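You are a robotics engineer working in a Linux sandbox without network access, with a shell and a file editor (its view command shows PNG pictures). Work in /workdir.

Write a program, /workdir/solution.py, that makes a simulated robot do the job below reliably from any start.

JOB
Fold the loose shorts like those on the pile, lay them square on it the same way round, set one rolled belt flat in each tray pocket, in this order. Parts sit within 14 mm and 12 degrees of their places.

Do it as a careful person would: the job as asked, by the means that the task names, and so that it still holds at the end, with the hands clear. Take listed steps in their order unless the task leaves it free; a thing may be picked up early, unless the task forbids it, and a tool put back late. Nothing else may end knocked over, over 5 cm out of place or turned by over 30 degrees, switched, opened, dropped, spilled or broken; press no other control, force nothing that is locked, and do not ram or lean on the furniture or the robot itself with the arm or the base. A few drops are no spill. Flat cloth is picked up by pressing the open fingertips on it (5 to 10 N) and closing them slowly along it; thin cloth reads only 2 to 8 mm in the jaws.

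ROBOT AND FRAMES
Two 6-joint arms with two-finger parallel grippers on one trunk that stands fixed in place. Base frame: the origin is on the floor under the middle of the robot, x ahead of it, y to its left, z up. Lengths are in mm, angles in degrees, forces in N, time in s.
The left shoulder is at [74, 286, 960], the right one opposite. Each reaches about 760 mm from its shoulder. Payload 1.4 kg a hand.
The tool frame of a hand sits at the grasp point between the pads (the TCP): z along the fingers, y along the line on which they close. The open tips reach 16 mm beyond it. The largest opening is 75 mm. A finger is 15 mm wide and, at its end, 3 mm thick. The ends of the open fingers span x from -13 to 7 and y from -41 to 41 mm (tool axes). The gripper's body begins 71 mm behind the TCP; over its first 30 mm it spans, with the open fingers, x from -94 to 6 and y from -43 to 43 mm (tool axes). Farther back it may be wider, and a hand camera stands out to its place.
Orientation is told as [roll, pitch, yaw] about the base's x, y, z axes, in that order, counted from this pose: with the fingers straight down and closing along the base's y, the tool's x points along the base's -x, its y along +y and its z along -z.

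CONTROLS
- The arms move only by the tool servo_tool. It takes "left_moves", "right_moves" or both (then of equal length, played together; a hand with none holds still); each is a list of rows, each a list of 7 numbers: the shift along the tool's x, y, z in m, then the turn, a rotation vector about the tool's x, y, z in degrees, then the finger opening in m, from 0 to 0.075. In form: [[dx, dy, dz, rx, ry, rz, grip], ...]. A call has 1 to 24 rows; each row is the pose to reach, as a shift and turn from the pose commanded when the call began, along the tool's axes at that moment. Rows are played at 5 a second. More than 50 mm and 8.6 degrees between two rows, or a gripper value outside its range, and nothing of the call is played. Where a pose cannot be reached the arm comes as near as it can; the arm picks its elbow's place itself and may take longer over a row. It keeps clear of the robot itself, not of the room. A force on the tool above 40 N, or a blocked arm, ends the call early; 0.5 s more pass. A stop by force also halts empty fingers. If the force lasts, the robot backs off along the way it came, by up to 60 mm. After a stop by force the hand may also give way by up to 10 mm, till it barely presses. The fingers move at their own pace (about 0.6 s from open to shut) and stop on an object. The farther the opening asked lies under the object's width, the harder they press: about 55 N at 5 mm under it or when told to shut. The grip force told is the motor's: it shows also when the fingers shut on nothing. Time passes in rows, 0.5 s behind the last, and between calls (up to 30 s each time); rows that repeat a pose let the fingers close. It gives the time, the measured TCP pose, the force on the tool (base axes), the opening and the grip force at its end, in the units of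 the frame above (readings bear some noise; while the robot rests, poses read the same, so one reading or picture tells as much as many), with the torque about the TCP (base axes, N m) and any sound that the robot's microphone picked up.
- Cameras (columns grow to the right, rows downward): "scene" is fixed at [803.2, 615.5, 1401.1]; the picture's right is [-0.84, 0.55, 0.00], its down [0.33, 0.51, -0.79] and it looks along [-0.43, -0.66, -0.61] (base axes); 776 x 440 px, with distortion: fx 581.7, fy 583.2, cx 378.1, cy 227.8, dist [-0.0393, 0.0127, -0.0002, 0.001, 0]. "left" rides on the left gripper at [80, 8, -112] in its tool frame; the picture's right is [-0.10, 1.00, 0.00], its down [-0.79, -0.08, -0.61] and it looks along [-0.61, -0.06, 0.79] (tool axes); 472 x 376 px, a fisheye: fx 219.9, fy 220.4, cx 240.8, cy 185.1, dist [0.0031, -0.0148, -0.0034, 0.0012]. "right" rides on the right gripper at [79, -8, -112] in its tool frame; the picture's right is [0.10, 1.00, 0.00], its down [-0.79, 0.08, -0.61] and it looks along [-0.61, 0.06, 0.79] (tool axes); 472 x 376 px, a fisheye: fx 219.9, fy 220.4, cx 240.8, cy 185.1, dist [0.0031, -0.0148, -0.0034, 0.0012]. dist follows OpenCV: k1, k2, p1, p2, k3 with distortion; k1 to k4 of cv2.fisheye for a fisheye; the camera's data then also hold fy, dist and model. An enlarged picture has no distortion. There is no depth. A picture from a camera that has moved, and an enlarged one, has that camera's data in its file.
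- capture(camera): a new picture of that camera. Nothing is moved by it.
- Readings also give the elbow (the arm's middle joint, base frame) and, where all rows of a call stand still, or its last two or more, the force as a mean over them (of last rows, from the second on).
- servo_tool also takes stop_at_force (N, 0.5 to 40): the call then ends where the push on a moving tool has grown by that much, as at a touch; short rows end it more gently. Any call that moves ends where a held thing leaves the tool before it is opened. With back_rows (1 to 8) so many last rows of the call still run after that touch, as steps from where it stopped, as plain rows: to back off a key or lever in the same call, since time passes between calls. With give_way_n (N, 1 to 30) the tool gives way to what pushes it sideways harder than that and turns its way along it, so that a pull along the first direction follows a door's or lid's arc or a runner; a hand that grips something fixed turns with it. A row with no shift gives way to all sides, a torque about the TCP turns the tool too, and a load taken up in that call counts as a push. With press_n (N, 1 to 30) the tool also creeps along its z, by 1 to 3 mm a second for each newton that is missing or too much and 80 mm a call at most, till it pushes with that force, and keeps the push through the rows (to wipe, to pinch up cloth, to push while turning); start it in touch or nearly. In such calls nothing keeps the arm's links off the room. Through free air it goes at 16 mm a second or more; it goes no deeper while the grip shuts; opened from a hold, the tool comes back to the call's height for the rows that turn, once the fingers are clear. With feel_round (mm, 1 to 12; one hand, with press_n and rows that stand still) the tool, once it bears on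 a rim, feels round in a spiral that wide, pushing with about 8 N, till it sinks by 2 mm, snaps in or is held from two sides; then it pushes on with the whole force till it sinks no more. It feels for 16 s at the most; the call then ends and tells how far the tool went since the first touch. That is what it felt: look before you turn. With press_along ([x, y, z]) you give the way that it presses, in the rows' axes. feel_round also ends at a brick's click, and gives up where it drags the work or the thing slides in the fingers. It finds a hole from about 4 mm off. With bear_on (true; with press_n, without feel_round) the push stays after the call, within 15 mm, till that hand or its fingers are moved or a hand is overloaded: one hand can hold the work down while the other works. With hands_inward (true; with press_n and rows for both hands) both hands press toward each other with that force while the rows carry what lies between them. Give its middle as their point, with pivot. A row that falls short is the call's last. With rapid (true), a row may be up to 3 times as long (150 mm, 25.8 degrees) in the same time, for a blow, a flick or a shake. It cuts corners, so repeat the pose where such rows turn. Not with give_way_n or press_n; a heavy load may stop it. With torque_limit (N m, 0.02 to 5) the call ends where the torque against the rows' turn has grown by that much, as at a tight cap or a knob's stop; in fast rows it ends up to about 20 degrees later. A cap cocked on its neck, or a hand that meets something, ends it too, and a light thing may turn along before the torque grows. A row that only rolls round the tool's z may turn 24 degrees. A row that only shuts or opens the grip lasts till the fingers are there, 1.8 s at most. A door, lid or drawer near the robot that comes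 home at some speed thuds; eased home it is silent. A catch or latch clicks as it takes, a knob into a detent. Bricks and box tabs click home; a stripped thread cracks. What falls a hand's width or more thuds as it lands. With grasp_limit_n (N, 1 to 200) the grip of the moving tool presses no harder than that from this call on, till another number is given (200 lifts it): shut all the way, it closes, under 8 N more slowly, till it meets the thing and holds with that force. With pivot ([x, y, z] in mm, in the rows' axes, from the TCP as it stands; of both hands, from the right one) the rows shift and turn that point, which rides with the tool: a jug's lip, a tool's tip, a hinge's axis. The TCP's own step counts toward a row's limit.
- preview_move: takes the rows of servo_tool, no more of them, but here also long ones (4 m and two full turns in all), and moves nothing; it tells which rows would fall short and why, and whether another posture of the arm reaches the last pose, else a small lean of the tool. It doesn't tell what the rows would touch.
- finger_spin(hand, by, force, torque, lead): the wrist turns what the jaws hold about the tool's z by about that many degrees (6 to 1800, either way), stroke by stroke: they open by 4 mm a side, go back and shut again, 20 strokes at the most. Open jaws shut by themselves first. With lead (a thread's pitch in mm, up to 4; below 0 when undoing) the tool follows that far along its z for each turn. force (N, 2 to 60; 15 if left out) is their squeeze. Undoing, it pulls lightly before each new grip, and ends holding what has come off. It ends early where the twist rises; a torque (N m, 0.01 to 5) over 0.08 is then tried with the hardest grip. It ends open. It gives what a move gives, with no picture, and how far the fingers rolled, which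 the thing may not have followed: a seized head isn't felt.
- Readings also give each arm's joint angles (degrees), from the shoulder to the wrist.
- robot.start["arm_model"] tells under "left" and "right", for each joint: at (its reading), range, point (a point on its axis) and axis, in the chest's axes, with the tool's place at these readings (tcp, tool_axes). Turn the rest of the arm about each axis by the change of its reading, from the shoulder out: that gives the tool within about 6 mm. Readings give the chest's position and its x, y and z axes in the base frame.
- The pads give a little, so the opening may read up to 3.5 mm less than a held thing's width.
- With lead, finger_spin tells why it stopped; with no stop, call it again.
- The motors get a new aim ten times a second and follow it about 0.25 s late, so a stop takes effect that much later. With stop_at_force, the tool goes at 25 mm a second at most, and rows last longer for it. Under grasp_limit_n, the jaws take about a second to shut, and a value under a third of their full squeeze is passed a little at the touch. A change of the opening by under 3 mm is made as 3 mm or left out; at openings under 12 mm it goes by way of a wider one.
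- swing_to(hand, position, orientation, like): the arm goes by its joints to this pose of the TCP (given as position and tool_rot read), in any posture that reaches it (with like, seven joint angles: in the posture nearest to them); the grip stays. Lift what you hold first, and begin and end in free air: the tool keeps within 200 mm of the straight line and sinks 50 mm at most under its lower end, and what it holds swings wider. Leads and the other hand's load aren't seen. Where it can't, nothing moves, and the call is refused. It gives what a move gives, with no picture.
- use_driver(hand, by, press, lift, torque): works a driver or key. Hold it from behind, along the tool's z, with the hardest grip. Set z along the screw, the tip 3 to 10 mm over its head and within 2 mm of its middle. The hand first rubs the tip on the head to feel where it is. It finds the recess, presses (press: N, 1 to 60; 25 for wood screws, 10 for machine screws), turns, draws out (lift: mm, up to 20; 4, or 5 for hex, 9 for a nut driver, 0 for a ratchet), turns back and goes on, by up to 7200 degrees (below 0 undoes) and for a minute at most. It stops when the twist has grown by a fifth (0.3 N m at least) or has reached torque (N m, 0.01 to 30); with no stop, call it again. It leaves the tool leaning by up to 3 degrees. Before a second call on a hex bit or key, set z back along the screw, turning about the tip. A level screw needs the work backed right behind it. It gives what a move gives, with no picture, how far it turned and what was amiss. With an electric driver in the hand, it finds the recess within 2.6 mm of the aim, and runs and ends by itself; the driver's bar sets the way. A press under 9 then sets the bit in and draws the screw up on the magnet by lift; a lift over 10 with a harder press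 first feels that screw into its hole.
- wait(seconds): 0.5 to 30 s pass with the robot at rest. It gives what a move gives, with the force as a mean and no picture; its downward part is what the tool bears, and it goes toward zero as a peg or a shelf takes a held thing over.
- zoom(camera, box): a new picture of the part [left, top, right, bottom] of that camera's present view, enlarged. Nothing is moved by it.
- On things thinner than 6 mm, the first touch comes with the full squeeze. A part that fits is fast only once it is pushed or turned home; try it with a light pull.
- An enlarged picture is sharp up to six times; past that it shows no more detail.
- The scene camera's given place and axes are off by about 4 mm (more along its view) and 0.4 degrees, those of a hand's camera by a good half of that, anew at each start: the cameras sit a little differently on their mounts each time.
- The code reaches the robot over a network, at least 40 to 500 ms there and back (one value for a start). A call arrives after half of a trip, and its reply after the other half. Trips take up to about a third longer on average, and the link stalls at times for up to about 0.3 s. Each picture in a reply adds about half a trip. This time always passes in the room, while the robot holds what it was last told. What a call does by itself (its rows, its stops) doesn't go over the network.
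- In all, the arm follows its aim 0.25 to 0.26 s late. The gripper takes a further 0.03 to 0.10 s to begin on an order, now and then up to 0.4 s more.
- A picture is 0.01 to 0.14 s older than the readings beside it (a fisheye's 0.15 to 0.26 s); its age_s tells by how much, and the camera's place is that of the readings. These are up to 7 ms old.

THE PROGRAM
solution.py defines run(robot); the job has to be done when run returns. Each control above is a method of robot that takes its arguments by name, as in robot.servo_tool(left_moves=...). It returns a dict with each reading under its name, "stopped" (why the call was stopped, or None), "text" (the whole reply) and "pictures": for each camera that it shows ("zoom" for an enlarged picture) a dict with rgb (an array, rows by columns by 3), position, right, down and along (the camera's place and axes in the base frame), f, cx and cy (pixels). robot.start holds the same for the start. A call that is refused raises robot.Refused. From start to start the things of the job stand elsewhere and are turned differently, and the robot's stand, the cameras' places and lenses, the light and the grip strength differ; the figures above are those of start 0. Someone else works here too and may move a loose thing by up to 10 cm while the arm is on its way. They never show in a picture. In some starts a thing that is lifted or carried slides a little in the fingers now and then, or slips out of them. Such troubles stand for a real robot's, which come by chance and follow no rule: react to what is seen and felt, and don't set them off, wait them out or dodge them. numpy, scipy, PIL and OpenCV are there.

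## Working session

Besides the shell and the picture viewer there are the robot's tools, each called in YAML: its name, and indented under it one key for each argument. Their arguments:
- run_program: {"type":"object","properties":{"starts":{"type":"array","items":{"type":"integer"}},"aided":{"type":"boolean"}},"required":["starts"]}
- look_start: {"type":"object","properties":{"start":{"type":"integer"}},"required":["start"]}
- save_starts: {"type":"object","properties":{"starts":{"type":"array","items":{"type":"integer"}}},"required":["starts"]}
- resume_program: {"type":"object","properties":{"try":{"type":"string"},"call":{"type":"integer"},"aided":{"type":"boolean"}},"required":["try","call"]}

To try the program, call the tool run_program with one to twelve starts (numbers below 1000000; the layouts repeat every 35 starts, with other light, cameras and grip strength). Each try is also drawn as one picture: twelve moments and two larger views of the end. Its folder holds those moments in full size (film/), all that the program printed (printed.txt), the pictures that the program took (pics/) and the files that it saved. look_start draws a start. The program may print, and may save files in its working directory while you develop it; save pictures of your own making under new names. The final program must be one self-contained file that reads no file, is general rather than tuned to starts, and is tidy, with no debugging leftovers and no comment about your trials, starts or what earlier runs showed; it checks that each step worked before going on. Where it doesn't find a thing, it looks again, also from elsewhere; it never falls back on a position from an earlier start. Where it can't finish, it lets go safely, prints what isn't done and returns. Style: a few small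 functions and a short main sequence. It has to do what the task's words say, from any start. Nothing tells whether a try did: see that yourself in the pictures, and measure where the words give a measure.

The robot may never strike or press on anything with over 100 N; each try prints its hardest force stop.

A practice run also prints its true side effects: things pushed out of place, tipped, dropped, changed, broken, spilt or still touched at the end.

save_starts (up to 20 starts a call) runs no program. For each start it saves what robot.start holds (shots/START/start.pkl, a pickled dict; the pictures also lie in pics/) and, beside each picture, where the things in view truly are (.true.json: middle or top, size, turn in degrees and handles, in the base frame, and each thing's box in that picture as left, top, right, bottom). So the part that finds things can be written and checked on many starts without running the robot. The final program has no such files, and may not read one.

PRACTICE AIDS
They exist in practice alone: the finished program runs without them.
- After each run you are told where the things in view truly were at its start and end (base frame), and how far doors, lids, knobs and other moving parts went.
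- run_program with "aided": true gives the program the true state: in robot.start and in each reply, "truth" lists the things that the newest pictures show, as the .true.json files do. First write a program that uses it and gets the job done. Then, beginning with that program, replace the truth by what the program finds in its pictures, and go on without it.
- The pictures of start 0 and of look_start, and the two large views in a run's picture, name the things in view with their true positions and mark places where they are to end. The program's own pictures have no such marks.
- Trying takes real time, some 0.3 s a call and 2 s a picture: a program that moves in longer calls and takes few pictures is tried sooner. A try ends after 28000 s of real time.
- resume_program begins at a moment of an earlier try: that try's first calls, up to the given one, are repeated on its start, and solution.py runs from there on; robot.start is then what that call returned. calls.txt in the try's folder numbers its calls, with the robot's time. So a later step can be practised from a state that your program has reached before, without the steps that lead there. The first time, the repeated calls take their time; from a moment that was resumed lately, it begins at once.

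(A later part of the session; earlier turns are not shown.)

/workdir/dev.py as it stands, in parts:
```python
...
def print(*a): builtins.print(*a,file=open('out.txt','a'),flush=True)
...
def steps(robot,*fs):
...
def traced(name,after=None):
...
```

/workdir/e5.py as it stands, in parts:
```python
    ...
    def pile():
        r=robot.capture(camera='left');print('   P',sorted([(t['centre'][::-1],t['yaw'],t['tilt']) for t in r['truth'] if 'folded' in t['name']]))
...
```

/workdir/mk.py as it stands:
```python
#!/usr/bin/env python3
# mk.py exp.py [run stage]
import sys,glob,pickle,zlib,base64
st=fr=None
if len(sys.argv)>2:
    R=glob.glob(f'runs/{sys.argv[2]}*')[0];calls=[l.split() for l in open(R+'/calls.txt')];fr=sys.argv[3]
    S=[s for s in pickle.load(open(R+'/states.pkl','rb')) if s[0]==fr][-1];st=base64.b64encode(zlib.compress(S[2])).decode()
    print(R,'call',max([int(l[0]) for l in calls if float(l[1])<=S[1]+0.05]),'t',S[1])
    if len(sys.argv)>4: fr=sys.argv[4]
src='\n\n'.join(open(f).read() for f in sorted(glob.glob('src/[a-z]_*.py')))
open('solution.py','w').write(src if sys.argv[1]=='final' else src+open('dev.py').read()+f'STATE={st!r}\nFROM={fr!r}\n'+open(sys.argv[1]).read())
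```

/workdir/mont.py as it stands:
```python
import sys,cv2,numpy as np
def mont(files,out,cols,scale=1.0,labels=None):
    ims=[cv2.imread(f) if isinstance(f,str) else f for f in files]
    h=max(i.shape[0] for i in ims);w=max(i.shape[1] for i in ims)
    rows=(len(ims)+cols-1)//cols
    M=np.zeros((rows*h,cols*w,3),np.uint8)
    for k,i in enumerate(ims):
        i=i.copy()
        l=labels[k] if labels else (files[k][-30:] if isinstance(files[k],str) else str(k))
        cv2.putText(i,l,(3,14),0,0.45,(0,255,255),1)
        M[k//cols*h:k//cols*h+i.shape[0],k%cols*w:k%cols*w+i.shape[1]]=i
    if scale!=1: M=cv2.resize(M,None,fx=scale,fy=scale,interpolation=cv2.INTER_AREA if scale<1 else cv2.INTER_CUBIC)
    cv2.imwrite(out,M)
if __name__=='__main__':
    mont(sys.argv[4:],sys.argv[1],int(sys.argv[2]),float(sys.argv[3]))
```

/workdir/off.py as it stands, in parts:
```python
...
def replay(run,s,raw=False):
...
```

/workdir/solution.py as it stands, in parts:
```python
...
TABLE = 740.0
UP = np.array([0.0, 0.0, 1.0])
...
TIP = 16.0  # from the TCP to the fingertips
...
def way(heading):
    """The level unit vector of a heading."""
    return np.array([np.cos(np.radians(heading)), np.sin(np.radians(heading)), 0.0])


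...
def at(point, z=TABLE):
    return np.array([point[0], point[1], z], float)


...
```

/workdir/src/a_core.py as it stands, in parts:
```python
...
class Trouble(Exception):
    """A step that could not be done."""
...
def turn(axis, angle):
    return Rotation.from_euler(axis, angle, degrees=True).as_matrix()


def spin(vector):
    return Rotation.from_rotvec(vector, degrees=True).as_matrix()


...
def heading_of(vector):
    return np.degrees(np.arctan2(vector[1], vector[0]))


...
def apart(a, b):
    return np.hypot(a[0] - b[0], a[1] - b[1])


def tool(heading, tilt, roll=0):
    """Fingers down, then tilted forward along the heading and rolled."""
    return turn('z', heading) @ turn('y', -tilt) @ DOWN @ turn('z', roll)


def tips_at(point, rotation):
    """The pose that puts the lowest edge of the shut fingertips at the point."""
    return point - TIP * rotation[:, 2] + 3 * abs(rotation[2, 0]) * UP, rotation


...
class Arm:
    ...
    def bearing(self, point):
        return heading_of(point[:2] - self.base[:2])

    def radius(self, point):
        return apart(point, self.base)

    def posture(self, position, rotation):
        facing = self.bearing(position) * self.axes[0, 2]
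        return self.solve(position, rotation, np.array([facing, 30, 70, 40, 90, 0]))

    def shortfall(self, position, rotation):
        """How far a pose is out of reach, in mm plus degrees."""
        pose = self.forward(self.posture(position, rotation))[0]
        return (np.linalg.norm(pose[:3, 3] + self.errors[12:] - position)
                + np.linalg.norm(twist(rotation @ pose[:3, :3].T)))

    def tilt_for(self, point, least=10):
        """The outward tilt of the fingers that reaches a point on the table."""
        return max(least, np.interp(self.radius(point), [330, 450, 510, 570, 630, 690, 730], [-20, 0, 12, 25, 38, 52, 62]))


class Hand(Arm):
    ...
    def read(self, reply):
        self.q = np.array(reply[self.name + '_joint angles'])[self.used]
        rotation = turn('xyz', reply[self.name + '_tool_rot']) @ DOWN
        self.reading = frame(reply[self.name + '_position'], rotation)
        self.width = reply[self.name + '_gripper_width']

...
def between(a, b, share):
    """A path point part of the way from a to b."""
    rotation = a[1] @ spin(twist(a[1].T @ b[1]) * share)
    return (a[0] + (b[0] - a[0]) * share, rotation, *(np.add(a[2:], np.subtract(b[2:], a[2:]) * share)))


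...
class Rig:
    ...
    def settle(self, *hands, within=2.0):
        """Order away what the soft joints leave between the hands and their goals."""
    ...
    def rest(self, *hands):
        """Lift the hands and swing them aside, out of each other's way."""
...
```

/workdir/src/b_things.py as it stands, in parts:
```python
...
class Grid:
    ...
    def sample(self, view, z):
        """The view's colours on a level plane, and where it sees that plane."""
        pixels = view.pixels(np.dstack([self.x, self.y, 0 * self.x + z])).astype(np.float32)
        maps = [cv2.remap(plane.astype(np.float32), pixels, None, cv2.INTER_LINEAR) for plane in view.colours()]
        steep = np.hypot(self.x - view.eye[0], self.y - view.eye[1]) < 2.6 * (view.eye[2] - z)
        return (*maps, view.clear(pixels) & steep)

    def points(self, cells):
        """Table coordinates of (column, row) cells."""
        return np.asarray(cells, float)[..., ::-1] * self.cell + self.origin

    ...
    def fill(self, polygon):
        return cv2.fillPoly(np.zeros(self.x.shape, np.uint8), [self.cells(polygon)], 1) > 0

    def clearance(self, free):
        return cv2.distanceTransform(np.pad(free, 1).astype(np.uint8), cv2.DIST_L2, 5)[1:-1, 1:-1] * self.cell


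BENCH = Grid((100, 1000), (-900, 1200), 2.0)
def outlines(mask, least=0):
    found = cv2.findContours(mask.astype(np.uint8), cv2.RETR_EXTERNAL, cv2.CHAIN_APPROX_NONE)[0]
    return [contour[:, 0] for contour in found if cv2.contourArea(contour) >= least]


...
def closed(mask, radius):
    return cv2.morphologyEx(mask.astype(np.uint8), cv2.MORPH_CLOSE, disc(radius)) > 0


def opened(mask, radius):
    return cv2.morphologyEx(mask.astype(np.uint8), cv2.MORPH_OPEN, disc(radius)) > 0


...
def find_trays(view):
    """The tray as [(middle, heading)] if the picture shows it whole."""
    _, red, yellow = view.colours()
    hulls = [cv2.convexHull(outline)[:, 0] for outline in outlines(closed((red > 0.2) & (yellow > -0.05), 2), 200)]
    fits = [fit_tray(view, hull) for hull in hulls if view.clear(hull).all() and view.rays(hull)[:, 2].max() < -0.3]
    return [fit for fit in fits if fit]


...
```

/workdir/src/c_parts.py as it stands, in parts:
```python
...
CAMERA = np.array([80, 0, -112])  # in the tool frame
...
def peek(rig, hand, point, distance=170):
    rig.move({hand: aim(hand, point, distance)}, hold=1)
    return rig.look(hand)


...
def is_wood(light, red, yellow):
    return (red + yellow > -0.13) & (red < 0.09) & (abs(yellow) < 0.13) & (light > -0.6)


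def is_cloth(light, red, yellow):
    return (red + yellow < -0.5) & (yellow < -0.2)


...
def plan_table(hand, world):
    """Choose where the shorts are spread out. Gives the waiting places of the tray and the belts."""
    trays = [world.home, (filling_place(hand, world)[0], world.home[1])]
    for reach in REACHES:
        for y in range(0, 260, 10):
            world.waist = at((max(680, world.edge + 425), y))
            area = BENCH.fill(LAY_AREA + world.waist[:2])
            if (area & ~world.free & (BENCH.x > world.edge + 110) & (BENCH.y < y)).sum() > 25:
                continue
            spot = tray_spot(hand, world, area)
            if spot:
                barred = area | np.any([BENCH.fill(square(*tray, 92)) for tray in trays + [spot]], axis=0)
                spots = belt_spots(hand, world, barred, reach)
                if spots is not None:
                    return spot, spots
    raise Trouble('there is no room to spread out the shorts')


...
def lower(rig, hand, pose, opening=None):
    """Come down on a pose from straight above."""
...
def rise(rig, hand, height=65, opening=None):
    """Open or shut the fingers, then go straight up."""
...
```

```bash
cd /workdir; cat > src/d_cloth.py <<'E'
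# ---------------------------------------------------------------- cloth in pictures

SIGHT = np.array([-0.61, 0.0, 0.79])  # where a hand's camera looks, in the tool frame
WAIST = 364  # between the hands when they hold the waist's corners
PILE_TOP = TABLE + 32


def overlook(rig, hand, point, distance):
    """A picture of a point from as nearly straight above as the arm gets."""
    for tilt in range(0, 75, 5):
        rotation = tool(hand.bearing(point), tilt, -105 * hand.side)
        ray = spin(28 * np.cross(UP, rotation @ SIGHT) / np.hypot(*(rotation @ SIGHT)[:2])) @ rotation @ SIGHT
        pose = point - distance * ray - rotation @ CAMERA, rotation
        if hand.shortfall(*pose) < 3:
            break
    rig.move({hand: (*pose, 0)}, hold=1)
    return rig.look(hand)


def footprint(views, z):
    """Where some view shows cloth on a level plane and none shows the bare table."""
    cloth = wood = False
    for view in views:
        *colours, seen = BENCH.sample(view, z)
        cloth, wood = cloth | seen & is_cloth(*colours), wood | seen & is_wood(*colours)
    return opened(closed(cloth, 1) & ~wood, 1)


def pieces(mask):
    """Outlines of the pieces of cloth in a mask, from right to left."""
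    count, labels = cv2.connectedComponents(opened(mask, 20).astype(np.uint8))
    gaps = np.array([BENCH.clearance(labels != i) for i in range(1, count)])
    masks = [mask & (gap == gaps.min(0)) & (gap < 60) for gap in gaps]
    found = [BENCH.points(outline) for own in masks for outline in outlines(own, 5000)]
    return sorted(found, key=lambda outline: outline[:, 1].mean())


def middle_of(outline):
    moments = cv2.moments(outline.astype(np.float32))
    return at(np.array([moments['m10'], moments['m01']]) / moments['m00'])


def corner(outline, heading):
    """The point of an outline that lies farthest along a heading."""
    return at(outline[(outline @ way(heading)[:2]).argmax()])


def rim(outline, point, heading):
    """Where the line from a point along a heading leaves the outline."""
    along, across = ((outline - point[:2]) @ turn('z', heading)[:2, :2]).T
    return at(point) + along[abs(across) < abs(across).min() + 5].max() * way(heading)


def sight_shorts(rig, world, middle, z=TABLE + 4):
    """The outline of the shorts lying about the middle, seen from both hands."""
    rig.move({hand: (at((340, middle[1] + 190 * hand.side), 1010), tool(0, 5), 0) for hand in rig.hands}, hold=1)
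    mask = footprint([rig.look(hand) for hand in rig.hands], z) & ~world.pile_area
    found = [BENCH.points(outline) for outline in outlines(mask, 5000)]
    if not found:
        raise Trouble('the shorts were lost from sight')
    return min(found, key=lambda outline: apart(middle_of(outline), middle))


def find_cloth(rig, world):
    """Find the heap and, to its left, the pile."""
    rig.rest(*rig.hands)
    views = [rig.look()] + [peek(rig, rig.left, at((470, y)), 330) for y in (150, 480, 800)]
    found = pieces(footprint(views, TABLE + 10))
    if len(found) < 2:
        raise Trouble('the shorts and the pile were not both found')
    world.heap, world.pile = middle_of(found[0]), middle_of(found[-1])
    world.pile_area = BENCH.clearance(~BENCH.fill(found[-1])) < 8


def sight_heap(rig, world):
    rig.rest(rig.left)
    views = [rig.look(), overlook(rig, rig.left, world.heap + [100, 20, 0], 270)]
    return views


# ---------------------------------------------------------------- handling cloth

def holds(hand):
    return hand.width > 1


def shut(rig, targets, **how):
    """Shut the fingers; cloth that shifts between them may end the first call early."""
    return rig.move(targets, **how) or rig.move(targets, **how)


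def pinch(rig, hand, point, rotation, opening):
    """Press the open fingertips on flat cloth and shut them slowly. Tells whether they hold it."""
    position, _ = tips_at(at(point, TABLE + 1), rotation)
    rig.move({hand: (position + 150 * UP, rotation, opening)}, load=0)
    if lower(rig, hand, (position, rotation)) and rig.move({hand: (position - 4 * UP, None)}, rows=7, push=7):
        shut(rig, {hand: (None, None, 0)}, rows=7, hold=2, push=7)
    rig.move({hand: (position + 15 * UP, None)}, rows=4)
    hand.trim = np.zeros(3)
    return holds(hand)


def flip(rig, hand, goal, rotation, height):
    """Carry the pinched cloth over in an arc and let it go. Tells whether it was held to the end."""
    start = hand.goal[0] + TIP * hand.goal[1][:, 2], hand.goal[1]
    path = []
    for angle in np.linspace(0, np.pi, 9)[1:]:
        point, turned = between(start, (at(goal, TABLE + 14), rotation), (1 - np.cos(angle)) / 2)
        path.append(tips_at(point + height * np.sin(angle) * UP, turned))
    held = rig.move({hand: path[:4]}, step=30, load=1) and rig.move({hand: path[4:]}, step=30, hold=1, load=0)
    rig.settle(hand, within=4)
    held = held and holds(hand)
    rig.move({hand: (None, None, 25)}, hold=1, load=0)
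    rig.move({hand: [(hand.goal[0] + [0, -20, 80], None), (hand.goal[0] + [-60, 0, 180], None)]})
    hand.trim = np.zeros(3)
    return held


def lean_on(heading, side, bank, tilt):
    """Jaws that close across the heading, banked toward its left (side 1) or right and tilted along it."""
    return turn('z', heading) @ turn('x', side * bank) @ tool(0, tilt)


def scoop(rig, edges, opening, depth):
    """Slide each hand's lower finger under an edge, given as (point, rotation), and grip all layers."""
    def poses(inside, height, width):
        targets = {}
        for hand, (point, rotation) in edges.items():
            down = -np.sign(rotation[2, 1]) * rotation[:, 1]
            inward = -at(down, 0) / np.hypot(*down[:2])
            tip = TIP * rotation[:, 2] + (width / 2 + 2) * down - 4 * abs(rotation[2, 0]) * UP
            targets[hand] = at(point, TABLE + height) + inside * inward - tip, rotation, width
        return targets

    ready = rig.move(poses(-22, 90, opening), load=0) and rig.move(poses(-22, 25, opening), hold=1)
    if ready:
        rig.settle(*edges)
    if (ready and rig.move(poses(-22, 0, opening), rows=5, hold=1, push=2)
            and rig.move(poses(depth, 0, opening), rows=8, hold=1, push=2)):
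        shut(rig, poses(depth, 2, 0), rows=4, hold=2, push=1)
    rig.move(poses(depth - 10, 20, 0), rows=3)
    for hand in edges:
        hand.trim = np.zeros(3)
    return all(hand.width > 2.4 for hand in edges)


# ---------------------------------------------------------------- spreading and folding

def hang_up(rig, world):
    """The left hand lifts the shorts by a corner of the waist."""
    left = rig.left
    tip, heading = find_tab(rig, world)
    if not pinch(rig, left, tip, tool(heading, left.tilt_for(tip, 32)), 36):
        raise Trouble('no tab')
    rig.move({left: (at(tip, 850), tool(heading, 40))}, step=25, load=1)
    rig.move({left: [((520, 0.3 * tip[1] + 75, 1100), tool(-35, 70)), ((470, 60, 1420), tool(-62, 105))],
              rig.right: [((330, -380, 1080), tool(10, 45), 75), ((330, -260, 1130), tool(60, 70))]}, load=0)
    rig.move({left: (None, None)}, hold=10, load=3.5)


def catch_corner(rig, world):
    """The right hand takes the other corner of the waist, which sticks out from the hanging shorts."""
    right, rotation = rig.right, tool(36, 65)
    tip = find_loose_corner(rig, world) + rotation @ [-17, -10, 0]
    rig.move({right: (tip - 70 * rotation[:, 2], rotation, 75)}, step=30, hold=1)
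    rig.settle(right, within=3)
    rig.move({right: (tip + 4 * rotation[:, 2], rotation)}, step=20, hold=1)
    shut(rig, {right: (None, None, 0)}, rows=4, hold=2)
    right.trim = np.zeros(3)
    if not holds(right):
        raise Trouble('no corner')


def lay_out(rig, world):
    """Both hands draw the hanging shorts forward over the table's edge and let go."""
    far, y = world.waist[:2]

    def poses(hand, stations):
        path = []
        for x, share, z, tilt in stations:
            point = np.array([x, share * y + hand.side * WAIST / 2, z])
            tilt = max(tilt, hand.tilt_for(point) - 3)
            heading = hand.bearing(point) if x > 600 else -15 * hand.side + 25 * share * y / 180
            path.append((point, tool(heading, tilt, 0 if hand is rig.left else -75 - np.interp(z * tilt / 762, [35, 60], [0, 15]) * (x > 600))))
        return path

    back = [(300, 0.7, 1260, 75), (200, 1, 1235, 70)]
    forth = [(far - 260, 1, 990, 35), (far - 30, 1, 790, 35), (far, 1, 762, 35)]
    rig.move({rig.left: [((420, 130, 1380), tool(-35, 95))] + poses(rig.left, back),
              rig.right: [((380, -90, 1200), tool(30, 70, -45))] + poses(rig.right, back)}, step=30, load=1.8)
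    rig.move({hand: poses(hand, forth) for hand in rig.hands}, step=35, hold=1, load=0)
    held = all(map(holds, rig.hands))
    rig.move({hand: (None, None, 25) for hand in rig.hands}, hold=1)
    rig.move({hand: (hand.goal[0] + [5, -4 * hand.side, 90], None) for hand in rig.hands})
    return held


def carry_hem(rig, world):
    """Lay the left leg on the right one."""
    world.flat = outline = sight_shorts(rig, world, world.waist - [230, 0, 0])
    left, right = corner(outline, 39), corner(outline, -39)
    world.waist, world.heading = (left + right) / 2, heading_of(left - right) - 90
    across = way(world.heading + 90)
    station = world.waist - min(410, world.waist[0] - world.edge - 28) * way(world.heading)
    start = rim(outline, station, world.heading + 90) - 14 * across
    goal = rim(outline, station, world.heading - 90) + 6 * across
    if rig.right.radius(start) < 680:
        hand, turns = rig.right, (tool(72, rig.right.tilt_for(start, 33)), tool(72, 25))
    else:
        hand, turns = rig.left, (tool(-60, 25), tool(-65, rig.left.tilt_for(goal)))
    rig.rest(rig.left if hand is rig.right else rig.right)
    if not (pinch(rig, hand, start, turns[0], 36) and flip(rig, hand, goal, turns[1], 170)):
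        raise Trouble('hem')


def carry_waist(rig, world):
    """Lay the left corner of the waist on the right one."""
    outline = sight_shorts(rig, world, world.waist - [230, 100, 0], TABLE + 8)
    start = corner(outline, world.heading + 90) + 25 * way(world.heading - 70)
    goal = corner(world.flat, -39) + 9 * way(world.heading + 150)
    hand = rig.right
    rig.rest(rig.left)
    turns = [tool(hand.bearing(point) + 4, hand.tilt_for(point, 25)) for point in (start, goal)]
    if not (pinch(rig, hand, start, turns[0], 40) and flip(rig, hand, goal, turns[1], 110)):
        raise Trouble('waist')


def smooth(rig, world):
    """Stroke the upper half's seam outward, so that it uncurls and lies on the lower one."""
    hand, outward = rig.right, way(world.heading - 90)
    for distance in (230, 120, 350):
        seam = rim(world.flat, world.waist - distance * way(world.heading), world.heading - 90)
        rotation = lean_on(world.heading, -1, 20, hand.tilt_for(seam - 75 * outward, 5))
        start, end = (tips_at(at(seam + s * outward, TABLE + 15), rotation) for s in (-75, 45))
        if lower(rig, hand, start, 0):
            rig.move({hand: end}, step=20, hold=1)
        rise(rig, hand)


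def fold_across(rig, world):
    """Both hands lift the strip by its middle and lay it down again, the waist on top."""
    outline = sight_shorts(rig, world, world.waist - [230, 130, 0], TABLE + 6)
    top, crotch = (rim(outline, world.waist - s * way(world.heading), world.heading + 90) for s in (40, 230))
    heading = heading_of(top - crotch)
    station = rim(outline, top + 20 * way(heading - 90), heading) - 237 * way(heading)
    edges = {hand: (rim(outline, station, heading + 90 * hand.side), lean_on(heading, -hand.side, 45, 0))
             for hand in rig.hands}
    if not scoop(rig, edges, 52, 13):
        raise Trouble('scoop')
    world.heading, end = -8, at((372, world.waist[1] + 70), 0)

    def poses(hand, stations):
        return [(end + s * way(world.heading) + half * way(world.heading + 90 * hand.side) + z * UP,
                 lean_on(world.heading + hand.side * yaw, -hand.side, bank, tilt))
                for s, half, z, bank, yaw, tilt in stations]

    up = [(100, 122, 900, 65, 15, 0), (230, 122, 1020, 75, 30, 0), (290, 122, 1020, 80, 35, 0)]
    down = [(280, 122, 990, 80, 35, 0), (230, 122, 950, 75, 25, 0), (75, 122, 800, 60, 5, 15),
            (35, 122, 775, 55, 0, 20), (0, 122, 770, 55, 0, 20)]
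    away = [(-5, 175, 795, 55, 0, 20), (-5, 195, 850, 55, 0, 20), (-5, 195, 930, 30, 0, 10)]
    rig.move({hand: poses(hand, up) for hand in rig.hands}, step=30, hold=3, load=1.8)
    rig.move({hand: poses(hand, down) for hand in rig.hands}, step=25, hold=1, load=0)
    rig.move({hand: (None, None, 20) for hand in rig.hands}, hold=1)
    rig.move({hand: poses(hand, away) for hand in rig.hands})
    world.packet = end + 100 * way(world.heading)
E
cat > x3.py <<'E'
for n in 'pinch flip scoop corner rim'.split(): traced(n)
def cloth_truth(*vs):
    for v in vs:
        for t in v.truth or []:
            if 'own_corners' in t: return np.array(t['own_corners'])
def find_tab(rig,world):
    V=sight_heap(rig,world);c=cloth_truth(*V);rot=heading_of(c[3]-c[1])-heading_of(np.array([142,98]))
    print('heap',world.heap,'pile',world.pile,'A',c[3],'rot',rot)
    return c[3]+turn('z',rot)@[5,6,0],rot-15
def find_loose_corner(rig,world):
    h=rig.right;V=[]
    for p,hd in (((330,-230,1130),60),((530,-215,1130),85),((400,-250,1130),70)):
        rig.move({h:(p,tool(hd,70))},hold=1);V.append(rig.look(h));print('B',cloth_truth(V[-1]))
    B=cloth_truth(*V[::-1])[2];R=tool(36,65)
    rig.move({h:(B+R@[-17,-10,-130],R)},hold=1);rig.look(h)
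    return B
def finish(rig,world):
    sight_shorts(rig,world,world.packet,TABLE+10);rig.rest(rig.right)
    overlook(rig,rig.left,at(world.packet),330)
    overlook(rig,rig.left,at(world.pile,PILE_TOP),330);peek(rig,rig.left,at(world.pile,PILE_TOP),300);rig.rest(rig.left)
def run(robot): steps(robot,survey,find_cloth,clear_table,hang_up,catch_corner,lay_out,carry_hem,carry_waist,smooth,fold_across,finish)
E
cat > t15.py <<'E'
from off import *
rig,V=start(0);L,R=rig.hands
class F:
    def move(s,t,**k):
        for h,p in t.items(): 
            e=p[0]+p[1]@CAMERA;print('  tcp',p[0],'eye',e,'tilt',int(np.degrees(np.arccos(-p[1][2,2]))),'short',int(h.shortfall(*p[:2])),h.posture(*p[:2]).astype(int))
    def look(s,h): pass
for P,d in (((420,300),270),((583,44),270),((676,270),270),((570,541),270),((500,850),330),((626,642),330)):
    print(P);overlook(F(),L,at(P),d)
E
python3 t15.py
```

```text
(420, 300)
  tcp [411.02 333.54 893.65] eye [ 431.71  256.26 1005.65] tilt 0 short 0 [-12  19 101  58  90  92]
(583, 44)
  tcp [607.88  71.52 893.79] eye [ 556.97   10.41 1006.12] tilt 20 short 0 [17 63 31 65 87 97]
(676, 270)
  tcp [692.55 294.62 896.12] eye [ 650.76  219.3  1003.47] tilt 30 short 0 [-4 62 36 50 86 98]
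(570, 541)
  tcp [558.65 578.02 893.09] eye [ 583.53  504.31 1006.63] tilt 15 short 0 [-34  62  32  70  87  96]
(500, 850)
  tcp [509.04 828.7  955.44] eye [ 524.09  723.83 1043.29] tilt 50 short 0 [-53  60  40  29  88 103]
(626, 642)
  tcp [630.49 641.33 956.  ] eye [ 622.4   546.17 1055.1 ] tilt 39 short 0 [-35  63  27  49  87 101]
```

```bash
cd /workdir; python3 - <<'E'
import re
s=open('src/c_parts.py').read()
s=s.replace("for y in range(0, 260, 10):","for y in np.arange(min(0, world.pile[1] - 470), 260, 10):")
open('src/c_parts.py','w').write(s)
s=open('src/d_cloth.py').read()
s=s.replace("def overlook(rig, hand, point, distance):","def overlook(rig, hand, point, distance, roll=105):").replace("tilt, -105 * hand.side)","tilt, roll * hand.side)")
s=s.replace("overlook(rig, rig.left, world.heap + [100, 20, 0], 270)]","overlook(rig, rig.left, world.heap + [100, 20, 0], 300), overlook(rig, rig.left, world.heap + [100, 20, 0], 300, -105)]")
open('src/d_cloth.py','w').write(s)
E
./mk.py x3.py; python3 -c "import solution"
```

```text
(no output)
```

run_program:
  starts: [5,0,14,30,2,18]
  aided: true

```text
start 5: the program ran to its end; ended at 283 s after 190 calls; force stops 0; side effects: work shorts is still touched; picture: runs/060_start5/film.png
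truly, at the start (base frame, mm): blue work shorts middle [489.0, 44.0, 773.0], its own corners (two of the hem, then the upper outer ends) [[443.0, 60.0, 741.0], [441.0, -54.0, 741.0], [548.0, -76.0, 747.0], [583.0, 44.0, 742.0]], the middle of its top edge [511.0, -30.0, 741.0], 18% lying open; orange tray middle [680.0, -356.0, 751.0], turned -85.0 degrees; rolled belt middle [352.0, -369.0, 758.0], turned -151.0 degrees; rolled belt middle [323.0, -481.0, 758.0], turned -66.0 degrees; rolled belt middle [530.0, -169.0, 758.0], turned -95.0 degrees; rolled belt middle [359.0, -256.0, 758.0], turned -165.0 degrees; clip body middle [320.0, -560.0, 759.0], turned -86.0 degrees; clip body middle [405.0, -564.0, 759.0], turned -97.0 degrees; clip body middle [490.0, -568.0, 759.0], turned -81.0 degrees; lot tag middle [565.0, -560.0, 759.0], turned -82.0 degrees
truly, at the end (base frame, mm): blue work shorts middle [499.0, 32.0, 764.0], its own corners (two of the hem, then the upper outer ends) [[443.0, 61.0, 742.0], [472.0, -98.0, 741.0], [562.0, -94.0, 743.0], [584.0, 45.0, 742.0]], the middle of its top edge [518.0, -39.0, 741.0], 20% lying open; orange tray middle [680.0, -356.0, 751.0], turned -85.0 degrees; rolled belt middle [332.0, -380.0, 758.0], turned -154.0 degrees; rolled belt middle [323.0, -481.0, 758.0], turned -66.0 degrees; rolled belt middle [398.0, -443.0, 758.0], turned -134.0 degrees; rolled belt middle [409.0, -360.0, 758.0], turned 177.0 degrees; lot tag middle [565.0, -560.0, 759.0], turned -82.0 degrees
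                           ~^^^^^^^^^^^
  File "solution.py", line 1120, in catch_corner
    raise Trouble('no corner')
<run_path>.Trouble: no corner

start 0: the program ran to its end; ended at 280 s after 205 calls; force stops 1, the hardest at 40 N; side effects: work shorts is still touched; picture: runs/060_start0/film.png
truly, at the start (base frame, mm): blue work shorts middle [502.0, 260.0, 773.0], its own corners (two of the hem, then the upper outer ends) [[454.0, 252.0, 741.0], [507.0, 150.0, 741.0], [611.0, 182.0, 747.0], [585.0, 304.0, 742.0]], the middle of its top edge [557.0, 205.0, 741.0], 18% lying open; orange tray middle [664.0, -195.0, 751.0], turned 157.0 degrees; rolled belt middle [431.0, -27.0, 758.0], turned 160.0 degrees; rolled belt middle [360.0, -319.0, 758.0], turned 90.0 degrees; rolled belt middle [483.0, -180.0, 758.0], turned -83.0 degrees; rolled belt middle [498.0, -279.0, 758.0], turned -80.0 degrees; clip body middle [370.0, -410.0, 759.0], turned -86.0 degrees; looped wire rope middle [380.0, -715.0, 759.0], turned -90.0 degrees; clip body middle [455.0, -414.0, 759.0], turned -97.0 degrees; rope rest middle [380.0, -700.0, 747.0], turned -90.0 degrees; clip body middle [540.0, -418.0, 759.0], turned -81.0 degrees
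truly, at the end (base frame, mm): blue work shorts middle [508.0, 258.0, 761.0], its own corners (two of the hem, then the upper outer ends) [[449.0, 259.0, 741.0], [528.0, 139.0, 741.0], [632.0, 175.0, 746.0], [596.0, 311.0, 742.0]], the middle of its top edge [573.0, 198.0, 741.0], 20% lying open; orange tray middle [723.0, -329.0, 751.0], turned 180.0 degrees; rolled belt middle [620.0, -531.0, 758.0], turned 101.0 degrees; rolled belt middle [417.0, -344.0, 758.0], turned 87.0 degrees; rolled belt middle [581.0, -298.0, 758.0], turned -98.0 degrees; rolled belt middle [499.0, -321.0, 758.0], turned -85.0 degrees; folded work shorts middle [493.0, 566.0, 748.0], turned -97.0 degrees; folded work shorts middle [502.0, 572.0, 764.0], turned -95.0 degrees; clip body middle [370.0, -410.0, 759.0], turned -86.0 degrees; clip body middle [455.0, -414.0, 759.0], turned -97.0 degrees; clip body middle [540.0, -418.0, 759.0], turned -81.0 degrees; looped wire rope middle [380.0, -715.0, 759.0], turned -90.0 degrees; lot tag middle [615.0, -410.0, 759.0], turned -82.0 degrees; rope rest middle [380.0, -700.0, 747.0], turned -90.0 degrees
world)
                               ~^^^^^^^^^^^
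  File "solution.py", line 1103, in hang_up
    raise Trouble('no tab')
<run_path>.Trouble: no tab

start 14: the program ran to its end; ended at 335 s after 243 calls; force stops 0; side effects: none; picture: runs/060_start14/film.png
truly, at the start (base frame, mm): blue work shorts middle [492.0, 488.0, 773.0], its own corners (two of the hem, then the upper outer ends) [[444.0, 482.0, 741.0], [493.0, 378.0, 741.0], [598.0, 406.0, 747.0], [576.0, 529.0, 742.0]], the middle of its top edge [544.0, 431.0, 741.0], 18% lying open; orange tray middle [658.0, 125.0, 751.0], turned -70.0 degrees; rolled belt middle [300.0, 254.0, 758.0], turned 9.0 degrees; rolled belt middle [263.0, -30.0, 758.0], turned 149.0 degrees; rolled belt middle [369.0, 88.0, 758.0], turned -110.0 degrees; rolled belt middle [509.0, -71.0, 758.0], turned -16.0 degrees; clip body middle [270.0, -160.0, 759.0], turned -86.0 degrees; clip body middle [355.0, -164.0, 759.0], turned -97.0 degrees; clip body middle [440.0, -168.0, 759.0], turned -81.0 degrees; lot tag middle [515.0, -160.0, 759.0], turned -82.0 degrees
truly, at the end (base frame, mm): blue work shorts middle [493.0, 489.0, 770.0], its own corners (two of the hem, then the upper outer ends) [[444.0, 482.0, 741.0], [497.0, 376.0, 741.0], [600.0, 405.0, 745.0], [576.0, 529.0, 742.0]], the middle of its top edge [545.0, 431.0, 741.0], 18% lying open; orange tray middle [736.0, -139.0, 751.0], turned -91.0 degrees; rolled belt middle [590.0, -105.0, 758.0], turned -130.0 degrees
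                           ~^^^^^^^^^^^
  File "solution.py", line 1120, in catch_corner
    raise Trouble('no corner')
<run_path>.Trouble: no corner

start 30: the program ran to its end; ended at 315 s after 241 calls; force stops 0; side effects: none; picture: runs/060_start30/film.png
truly, at the start (base frame, mm): blue work shorts middle [477.0, 528.0, 773.0], its own corners (two of the hem, then the upper outer ends) [[429.0, 537.0, 741.0], [444.0, 423.0, 741.0], [552.0, 416.0, 747.0], [570.0, 541.0, 742.0]], the middle of its top edge [509.0, 457.0, 741.0], 18% lying open; orange tray middle [703.0, 32.0, 751.0], turned -54.0 degrees; rolled belt middle [357.0, -5.0, 758.0], turned 134.0 degrees; rolled belt middle [500.0, -77.0, 758.0], turned 36.0 degrees; rolled belt middle [539.0, 293.0, 758.0], turned -92.0 degrees; rolled belt middle [503.0, 212.0, 758.0], turned 11.0 degrees; looped wire rope middle [380.0, -465.0, 759.0], turned -90.0 degrees; rope rest middle [380.0, -450.0, 747.0], turned -90.0 degrees; clip body middle [370.0, -160.0, 759.0], turned -86.0 degrees; clip body middle [455.0, -164.0, 759.0], turned -97.0 degrees; clip body middle [540.0, -168.0, 759.0], turned -81.0 degrees; clip saddle middle [375.0, -730.0, 744.0], turned -96.0 degrees; clip saddle middle [460.0, -730.0, 744.0], turned -85.0 degrees; lot tag middle [615.0, -160.0, 759.0], turned -82.0 degrees
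truly, at the end (base frame, mm): blue work shorts middle [477.0, 528.0, 772.0], its own corners (two of the hem, then the upper outer ends) [[429.0, 537.0, 741.0], [445.0, 422.0, 741.0], [553.0, 416.0, 745.0], [570.0, 541.0, 742.0]], the middle of its top edge [509.0, 457.0, 741.0], 18% lying open; orange tray middle [746.0, -151.0, 751.0], turned -89.0 degrees; rolled belt middle [619.0, -278.0, 758.0], turned 91.0 degrees; rolled belt middle [618.0, -360.0, 758.0], turned 2.0 degrees; rolled belt middle [614.0, -527.0, 758.0], turned 164.0 degrees; rolled belt middle [610.0, -442.0, 758.0], turned -53.0 degrees
                           ~^^^^^^^^^^^
  File "solution.py", line 1120, in catch_corner
    raise Trouble('no corner')
<run_path>.Trouble: no corner

start 2: the program ran to its end; ended at 284 s after 195 calls; force stops 1, the hardest at 40 N; side effects: none; picture: runs/060_start2/film.png
truly, at the start (base frame, mm): blue work shorts middle [331.0, 276.0, 773.0], its own corners (two of the hem, then the upper outer ends) [[285.0, 292.0, 741.0], [285.0, 177.0, 741.0], [392.0, 156.0, 747.0], [425.0, 278.0, 742.0]], the middle of its top edge [354.0, 202.0, 741.0], 18% lying open; orange tray middle [600.0, 76.0, 751.0], turned -22.0 degrees; rolled belt middle [284.0, -268.0, 758.0], turned -61.0 degrees; rolled belt middle [427.0, -108.0, 758.0], turned -57.0 degrees; rolled belt middle [430.0, 30.0, 758.0], turned 175.0 degrees; rolled belt middle [310.0, 85.0, 758.0], turned 119.0 degrees; clip body middle [220.0, -360.0, 759.0], turned -86.0 degrees; clip body middle [305.0, -364.0, 759.0], turned -97.0 degrees; clip body middle [390.0, -368.0, 759.0], turned -81.0 degrees; lot tag middle [465.0, -360.0, 759.0], turned -82.0 degrees
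truly, at the end (base frame, mm): blue work shorts middle [331.0, 276.0, 773.0], its own corners (two of the hem, then the upper outer ends) [[285.0, 292.0, 741.0], [285.0, 177.0, 741.0], [392.0, 156.0, 747.0], [425.0, 278.0, 742.0]], the middle of its top edge [354.0, 202.0, 741.0], 18% lying open; orange tray middle [602.0, -353.0, 751.0], turned -1.0 degrees; rolled belt middle [472.0, -474.0, 758.0], turned -92.0 degrees; rolled belt middle [465.0, -555.0, 758.0], turned -115.0 degrees; rolled belt middle [464.0, -637.0, 758.0], turned 93.0 degrees; rolled belt middle [283.0, -672.0, 758.0], turned 3.0 degrees; clip body middle [390.0, -368.0, 759.0], turned -81.0 degrees; clip body middle [305.0, -364.0, 759.0], turned -97.0 degrees; lot tag middle [465.0, -360.0, 759.0], turned -82.0 degrees; folded work shorts middle [391.0, 665.0, 764.0], turned -85.0 degrees; clip body middle [220.0, -360.0, 759.0], turned -86.0 degrees; folded work shorts middle [385.0, 655.0, 748.0], turned -87.0 degrees; looped wire rope middle [230.0, -665.0, 759.0], turned -90.0 degrees; rope rest middle [230.0, -650.0, 747.0], turned -90.0 degrees; leaflet middle [642.0, -650.0, 873.0], turned -91.0 degrees
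^^^^
  File "solution.py", line 865, in check_tray
    raise Trouble('the tray was lost from sight')
<run_path>.Trouble: the tray was lost from sight

start 18: the program ran to its end; ended at 303 s after 220 calls; force stops 0; side effects: none; picture: runs/060_start18/film.png
truly, at the start (base frame, mm): blue work shorts middle [365.0, 428.0, 773.0], its own corners (two of the hem, then the upper outer ends) [[317.0, 436.0, 741.0], [335.0, 323.0, 741.0], [444.0, 320.0, 747.0], [458.0, 445.0, 742.0]], the middle of its top edge [399.0, 359.0, 741.0], 18% lying open; orange tray middle [554.0, -72.0, 751.0], turned 17.0 degrees; rolled belt middle [393.0, -68.0, 758.0], turned -9.0 degrees; rolled belt middle [310.0, -4.0, 758.0], turned 97.0 degrees; rolled belt middle [228.0, -153.0, 758.0], turned 10.0 degrees; rolled belt middle [465.0, 175.0, 758.0], turned -117.0 degrees; looped wire rope middle [230.0, -565.0, 759.0], turned -90.0 degrees; rope rest middle [230.0, -550.0, 747.0], turned -90.0 degrees; clip body middle [305.0, -264.0, 759.0], turned -97.0 degrees; clip body middle [220.0, -260.0, 759.0], turned -86.0 degrees; clip body middle [390.0, -268.0, 759.0], turned -81.0 degrees; lot tag middle [465.0, -260.0, 759.0], turned -82.0 degrees; leaflet middle [639.0, -550.0, 873.0], turned -90.0 degrees
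truly, at the end (base frame, mm): blue work shorts middle [367.0, 429.0, 769.0], its own corners (two of the hem, then the upper outer ends) [[317.0, 436.0, 741.0], [340.0, 318.0, 741.0], [447.0, 318.0, 746.0], [458.0, 445.0, 742.0]], the middle of its top edge [399.0, 358.0, 741.0], 18% lying open; orange tray middle [649.0, -251.0, 751.0], turned 0.0 degrees; rolled belt middle [524.0, -213.0, 758.0], turned 57.0 degrees
                           ~^^^^^^^^^^^
  File "solution.py", line 1120, in catch_corner
    raise Trouble('no corner')
<run_path>.Trouble: no corner
```

```bash
cd /workdir; for s in 5 0 14 30 2 18; do echo "## $s"; cut -c1-260 runs/060_start$s/out.txt | grep -v '^  File\|^    ' ; done
```

```text
## 5
== survey t 0 real 0
== find_cloth t 96.5 real 97
== clear_table t 131.3 real 114
== hang_up t 217.9 real 162
heap [484.   38.1 740. ] pile [523.3 446.5 740. ] A [583.  44. 742.] rot 0.0
   !! 241.0 servo_tool None ['left hand out of reach, approached as far as the arm can: row 13 (row 13: joint 4 at its end (1 is at the shoulder); short by 2.0 mm and 7.0 degrees)']
   !! 244.3 servo_tool None ['left hand out of reach, approached as far as the arm can: row 12 (row 12: joint 4 at its end (1 is at the shoulder); short by 3.0 mm and 7.0 degrees)']
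246 pinch ( left [588.  50. 742.] R 36) -> True
== catch_corner t 257.8 real 217
B [[443.  61. 742.]
 [454. -72. 741.]
 [561. -93. 745.]
 [584.  45. 742.]]
B [[443.  61. 742.]
 [454. -72. 741.]
 [561. -93. 745.]
 [584.  45. 742.]]
B [[443.  61. 742.]
 [454. -72. 741.]
 [561. -93. 745.]
 [584.  45. 742.]]
Traceback (most recent call last):
<run_path>.Trouble: no corner

## 0
== survey t 0 real 0
== find_cloth t 86.8 real 90
== clear_table t 118.5 real 106
== hang_up t 241.7 real 176
heap [506.3 250.5 740. ] pile [498.5 591.7 740. ] A [585. 304. 742.] rot 28.526939971066923
   !! 265.3 servo_tool stopped in row 2 (left hand): the force on the tool passed its limit at 40 N (the readings are from after the stop); the commanded pose is now the measured one ['stopped in row 2 (left hand): the force on the tool passed its limit at 40 
   !! 276.4 servo_tool None ['the left forearm leant on something, up to 14 N']
   !! 278.1 servo_tool None ['the left forearm leant on something, up to 9 N']
278 pinch ( left [586.5 311.7 742. ] R 36) -> False
Traceback (most recent call last):
<run_path>.Trouble: no tab

## 14
== survey t 0 real 0
== find_cloth t 86.1 real 104
== clear_table t 118.9 real 120
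== hang_up t 273.9 real 215
heap [491.6 484.2 740. ] pile [401.  963.8 740. ] A [576. 529. 742.] rot 26.59263203036037
   !! 293.3 servo_tool None ['left hand out of reach, approached as far as the arm can: row 12 (row 12: joint 4 at its end (1 is at the shoulder); short by 2.0 mm and 7.0 degrees)']
   !! 297.4 servo_tool None ["left hand out of reach, approached as far as the arm can: row 17 (row 17: the arm can't take that pose from this posture; short by 4.0 mm and 9.0 degrees)"]
299 pinch ( left [577.8 536.6 742. ] R 36) -> True
   !! 302.4 servo_tool stopped in row 11 (left hand): the arm was blocked; the commanded pose is now the measured one ['stopped in row 11 (left hand): the arm was blocked; the commanded pose is now the measured one']
== catch_corner t 309.8 real 256
B [[444. 482. 741.]
 [497. 376. 741.]
 [600. 405. 745.]
 [576. 529. 742.]]
B [[444. 482. 741.]
 [497. 376. 741.]
 [600. 405. 745.]
 [576. 529. 742.]]
B [[444. 482. 741.]
 [497. 376. 741.]
 [600. 405. 745.]
 [576. 529. 742.]]
Traceback (most recent call last):
<run_path>.Trouble: no corner

## 30
== survey t 0 real 0
== find_cloth t 76.7 real 106
== clear_table t 107.8 real 121
== hang_up t 258.5 real 207
heap [477.9 519.8 740. ] pile [499.3 870.  740. ] A [570. 541. 742.] rot 8.51098036818425
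   !! 276.4 servo_tool None ['left hand out of reach, approached as far as the arm can: row 13 (row 13: joint 4 at its end (1 is at the shoulder); short by 2.0 mm and 7.0 degrees)']
   !! 280.6 servo_tool None ["left hand out of reach, approached as far as the arm can: row 18 (row 18: the arm can't take that pose from this posture; short by 4.0 mm and 6.0 degrees)"]
282 pinch ( left [574.1 547.7 742. ] R 36) -> True
== catch_corner t 291.9 real 234
B [[429. 537. 741.]
 [445. 422. 741.]
 [553. 416. 745.]
 [570. 541. 742.]]
B [[429. 537. 741.]
 [445. 422. 741.]
 [553. 416. 745.]
 [570. 541. 742.]]
B [[429. 537. 741.]
 [445. 422. 741.]
 [553. 416. 745.]
 [570. 541. 742.]]
Traceback (most recent call last):
<run_path>.Trouble: no corner

## 2
== survey t 0 real 0
== find_cloth t 94.0 real 100
== clear_table t 128.6 real 123
   !! 261.9 servo_tool stopped in row 13 (right hand): the force on the tool passed its limit at 40 N (the readings are from after the stop); the commanded pose is now the measured one ['stopped in row 13 (right hand): the force on the tool passed its limit at
Traceback (most recent call last):
<run_path>.Trouble: the tray was lost from sight

## 18
== survey t 0 real 0
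== find_cloth t 82.9 real 97
== clear_table t 114.7 real 113
== hang_up t 239.6 real 184
heap [355.2 426.5 740. ] pile [396.  813.2 740. ] A [458. 445. 742.] rot 10.154998789596341
   !! 261.0 servo_tool None ['the left forearm leant on something, up to 22 N']
   !! 262.1 servo_tool stopped in row 2 (left hand): the arm was blocked (forearm on something outside); the commanded pose is now the measured one ['the left forearm leant on something, up to 44 N', 'hardest press of base, trunk or arm so far: 43 N', 'stopped
   !! 266.1 servo_tool stopped in row 17 (left hand): the arm was blocked (forearm on something outside); the commanded pose is now the measured one ['the left forearm leant on something, up to 42 N', 'hardest press of base, trunk or arm so far: 43 N', 'stoppe
   !! 267.5 servo_tool stopped in row 4 (left hand): the arm was blocked (forearm on something outside); the commanded pose is now the measured one ['the left forearm leant on something, up to 25 N', 'hardest press of base, trunk or arm so far: 43 N', 'stopped
268 pinch ( left [461.9 451.8 742. ] R 36) -> True
   !! 272.4 servo_tool None ['the left forearm leant on something, up to 4 N', 'hardest press of base, trunk or arm so far: 43 N']
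   !! 275.5 servo_tool None ['left hand out of reach, approached as far as the arm can: row 12 (row 12: joint 5, 6 at its end (1 is at the shoulder); short by 4.0 mm and 9.0 degrees)', 'hardest press of base, trunk or arm so far: 43 N']
   !! 278.4 servo_tool None ['hardest press of base, trunk or arm so far: 43 N']
== catch_corner t 278.4 real 277
   !! 280.3 servo_tool None ['hardest press of base, trunk or arm so far: 43 N']
B [[317. 436. 741.]
 [339. 319. 741.]
 [447. 318. 746.]
 [458. 445. 742.]]
   !! 283.9 servo_tool None ['hardest press of base, trunk or arm so far: 43 N']
B [[317. 436. 741.]
 [339. 319. 741.]
 [447. 318. 746.]
 [458. 445. 742.]]
   !! 287.4 servo_tool None ['hardest press of base, trunk or arm so far: 43 N']
B [[317. 436. 741.]
 [339. 319. 741.]
 [447. 318. 746.]
 [458. 445. 742.]]
   !! 292.5 servo_tool None ['hardest press of base, trunk or arm so far: 43 N']
   !! 295.5 servo_tool None ['hardest press of base, trunk or arm so far: 43 N']
   !! 296.6 servo_tool None ['hardest press of base, trunk or arm so far: 43 N']
   !! 297.7 servo_tool None ['hardest press of base, trunk or arm so far: 43 N']
   !! 299.4 servo_tool None ['hardest press of base, trunk or arm so far: 43 N']
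   !! 301.4 servo_tool None ['hardest press of base, trunk or arm so far: 43 N']
Traceback (most recent call last):
<run_path>.Trouble: no corner
```

View /workdir/runs/060_start5/film.png

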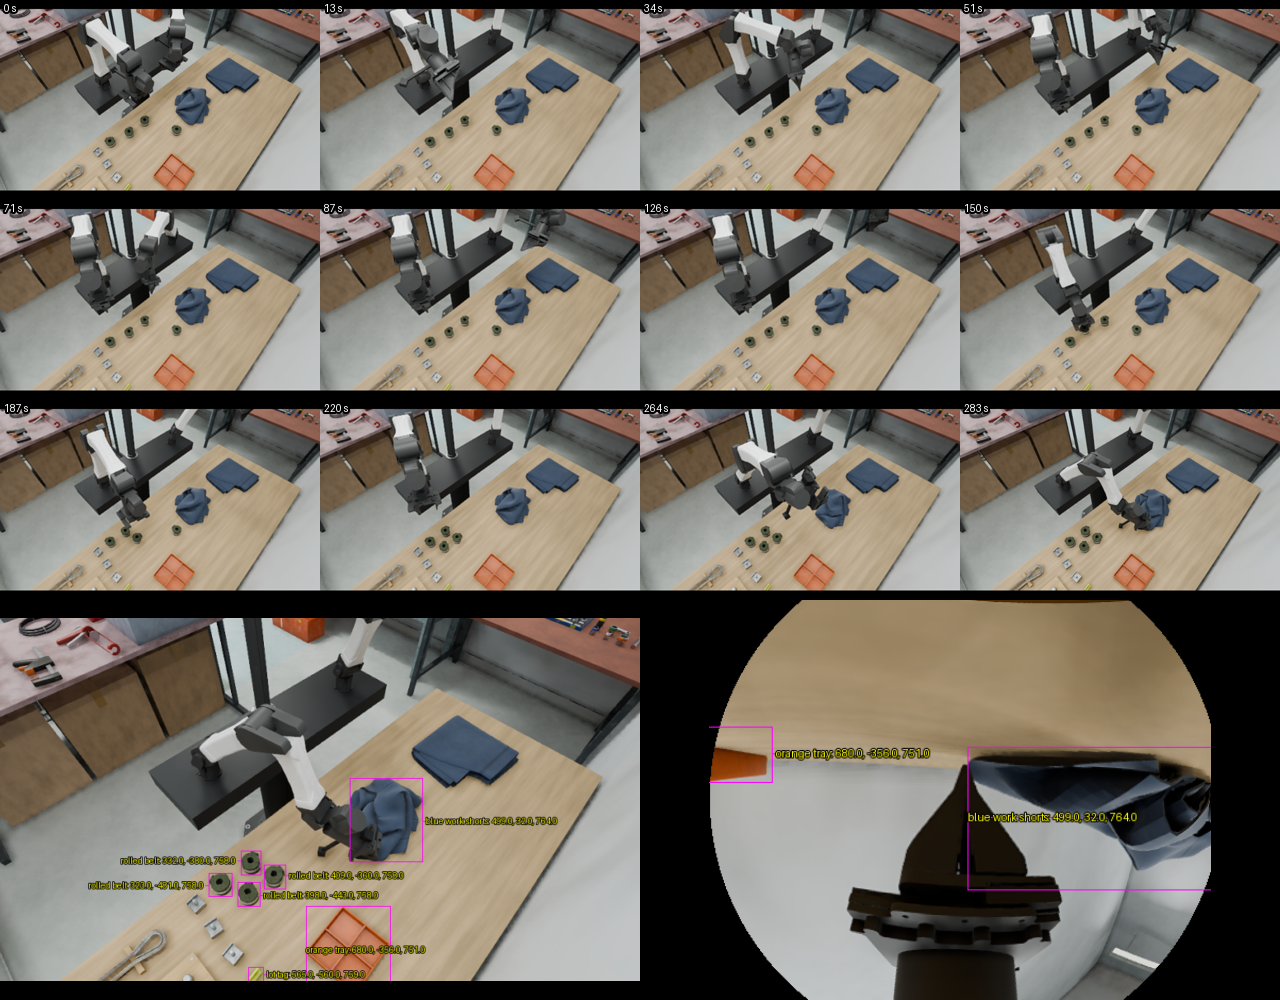

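```bash
cd /workdir; cat runs/060_start2/out.txt | cut -c1-400; python3 - <<'E'
from off import *
rig,V=replay('060',2)
for v in V[-7:]: print(v.e['t'],v.e['tag'],v.name,v.eye,v.q,find_trays(v))
mont([v.rgb[...,::-1].copy() for v in V[-6:]],'v/a.png',3,.8)
E
tail -22 runs/060_start2/calls.txt | cut -c1-200
```

```text
== survey t 0 real 0
== find_cloth t 94.0 real 100
== clear_table t 128.6 real 123
   !! 261.9 servo_tool stopped in row 13 (right hand): the force on the tool passed its limit at 40 N (the readings are from after the stop); the commanded pose is now the measured one ['stopped in row 13 (right hand): the force on the tool passed its limit at 40 N (the readings are from after the stop); the commanded pose is now the measured one']
Traceback (most recent call last):
  File "solution.py", line 1254, in steps
    mark(rig,world,f.__name__);f(rig,world)
                               ~^^^^^^^^^^^
  File "solution.py", line 916, in clear_table
    move_tray(rig, world, spot)
    ~~~~~~~~~^^^^^^^^^^^^^^^^^^
  File "solution.py", line 884, in move_tray
    check_tray(rig, world)
    ~~~~~~~~~~^^^^^^^^^^^^
  File "solution.py", line 865, in check_tray
    raise Trouble('the tray was lost from sight')
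<run_path>.Trouble: the tray was lost from sight

218.7 peek<sight_belt right [ 335.37  -63.7  1043.55] [42.  48.9 41.6 79.4 91.6  2.5] []
243.6 peek<sight_belt right [ 339.28 -545.   1030.33] [-39.5  45.9  48.2  70.7  91.5   2.9] []
249.3 peek<check_tray right [ 370.2   -89.86 1070.48] [35.4 37.  50.1 62.6 91.3  2.8] [(array([595.33,  75.57, 751.  ]), np.float64(67.83564374015212))]
272.1 peek<check_tray right [ 371.26  -91.66 1070.99] [35.1 37.1 49.9 62.9 91.5  2.6] []
275.3 peek<check_tray right [ 339.94 -113.62 1137.91] [35.2 34.1 38.4 77.8 91.4  2.5] []
281.4 check_tray<move_tray scene [ 441.54 -852.28 1837.02] None []
283.2 steps<run scene [ 441.54 -852.28 1837.02] None []
174 254.1 s servo_tool
175 255.8 s servo_tool
176 257.0 s servo_tool
177 258.4 s servo_tool
178 261.9 s servo_tool
179 263.4 s servo_tool
180 264.8 s servo_tool
181 266.0 s servo_tool
182 267.5 s swing_to
183 270.9 s servo_tool
184 272.1 s wait
185 272.5 s capture
186 274.0 s servo_tool
187 275.3 s wait
188 275.6 s capture
189 276.8 s servo_tool
190 278.4 s swing_to
191 280.1 s swing_to
192 281.4 s wait
193 281.8 s capture
194 283.2 s wait
195 283.5 s capture
```

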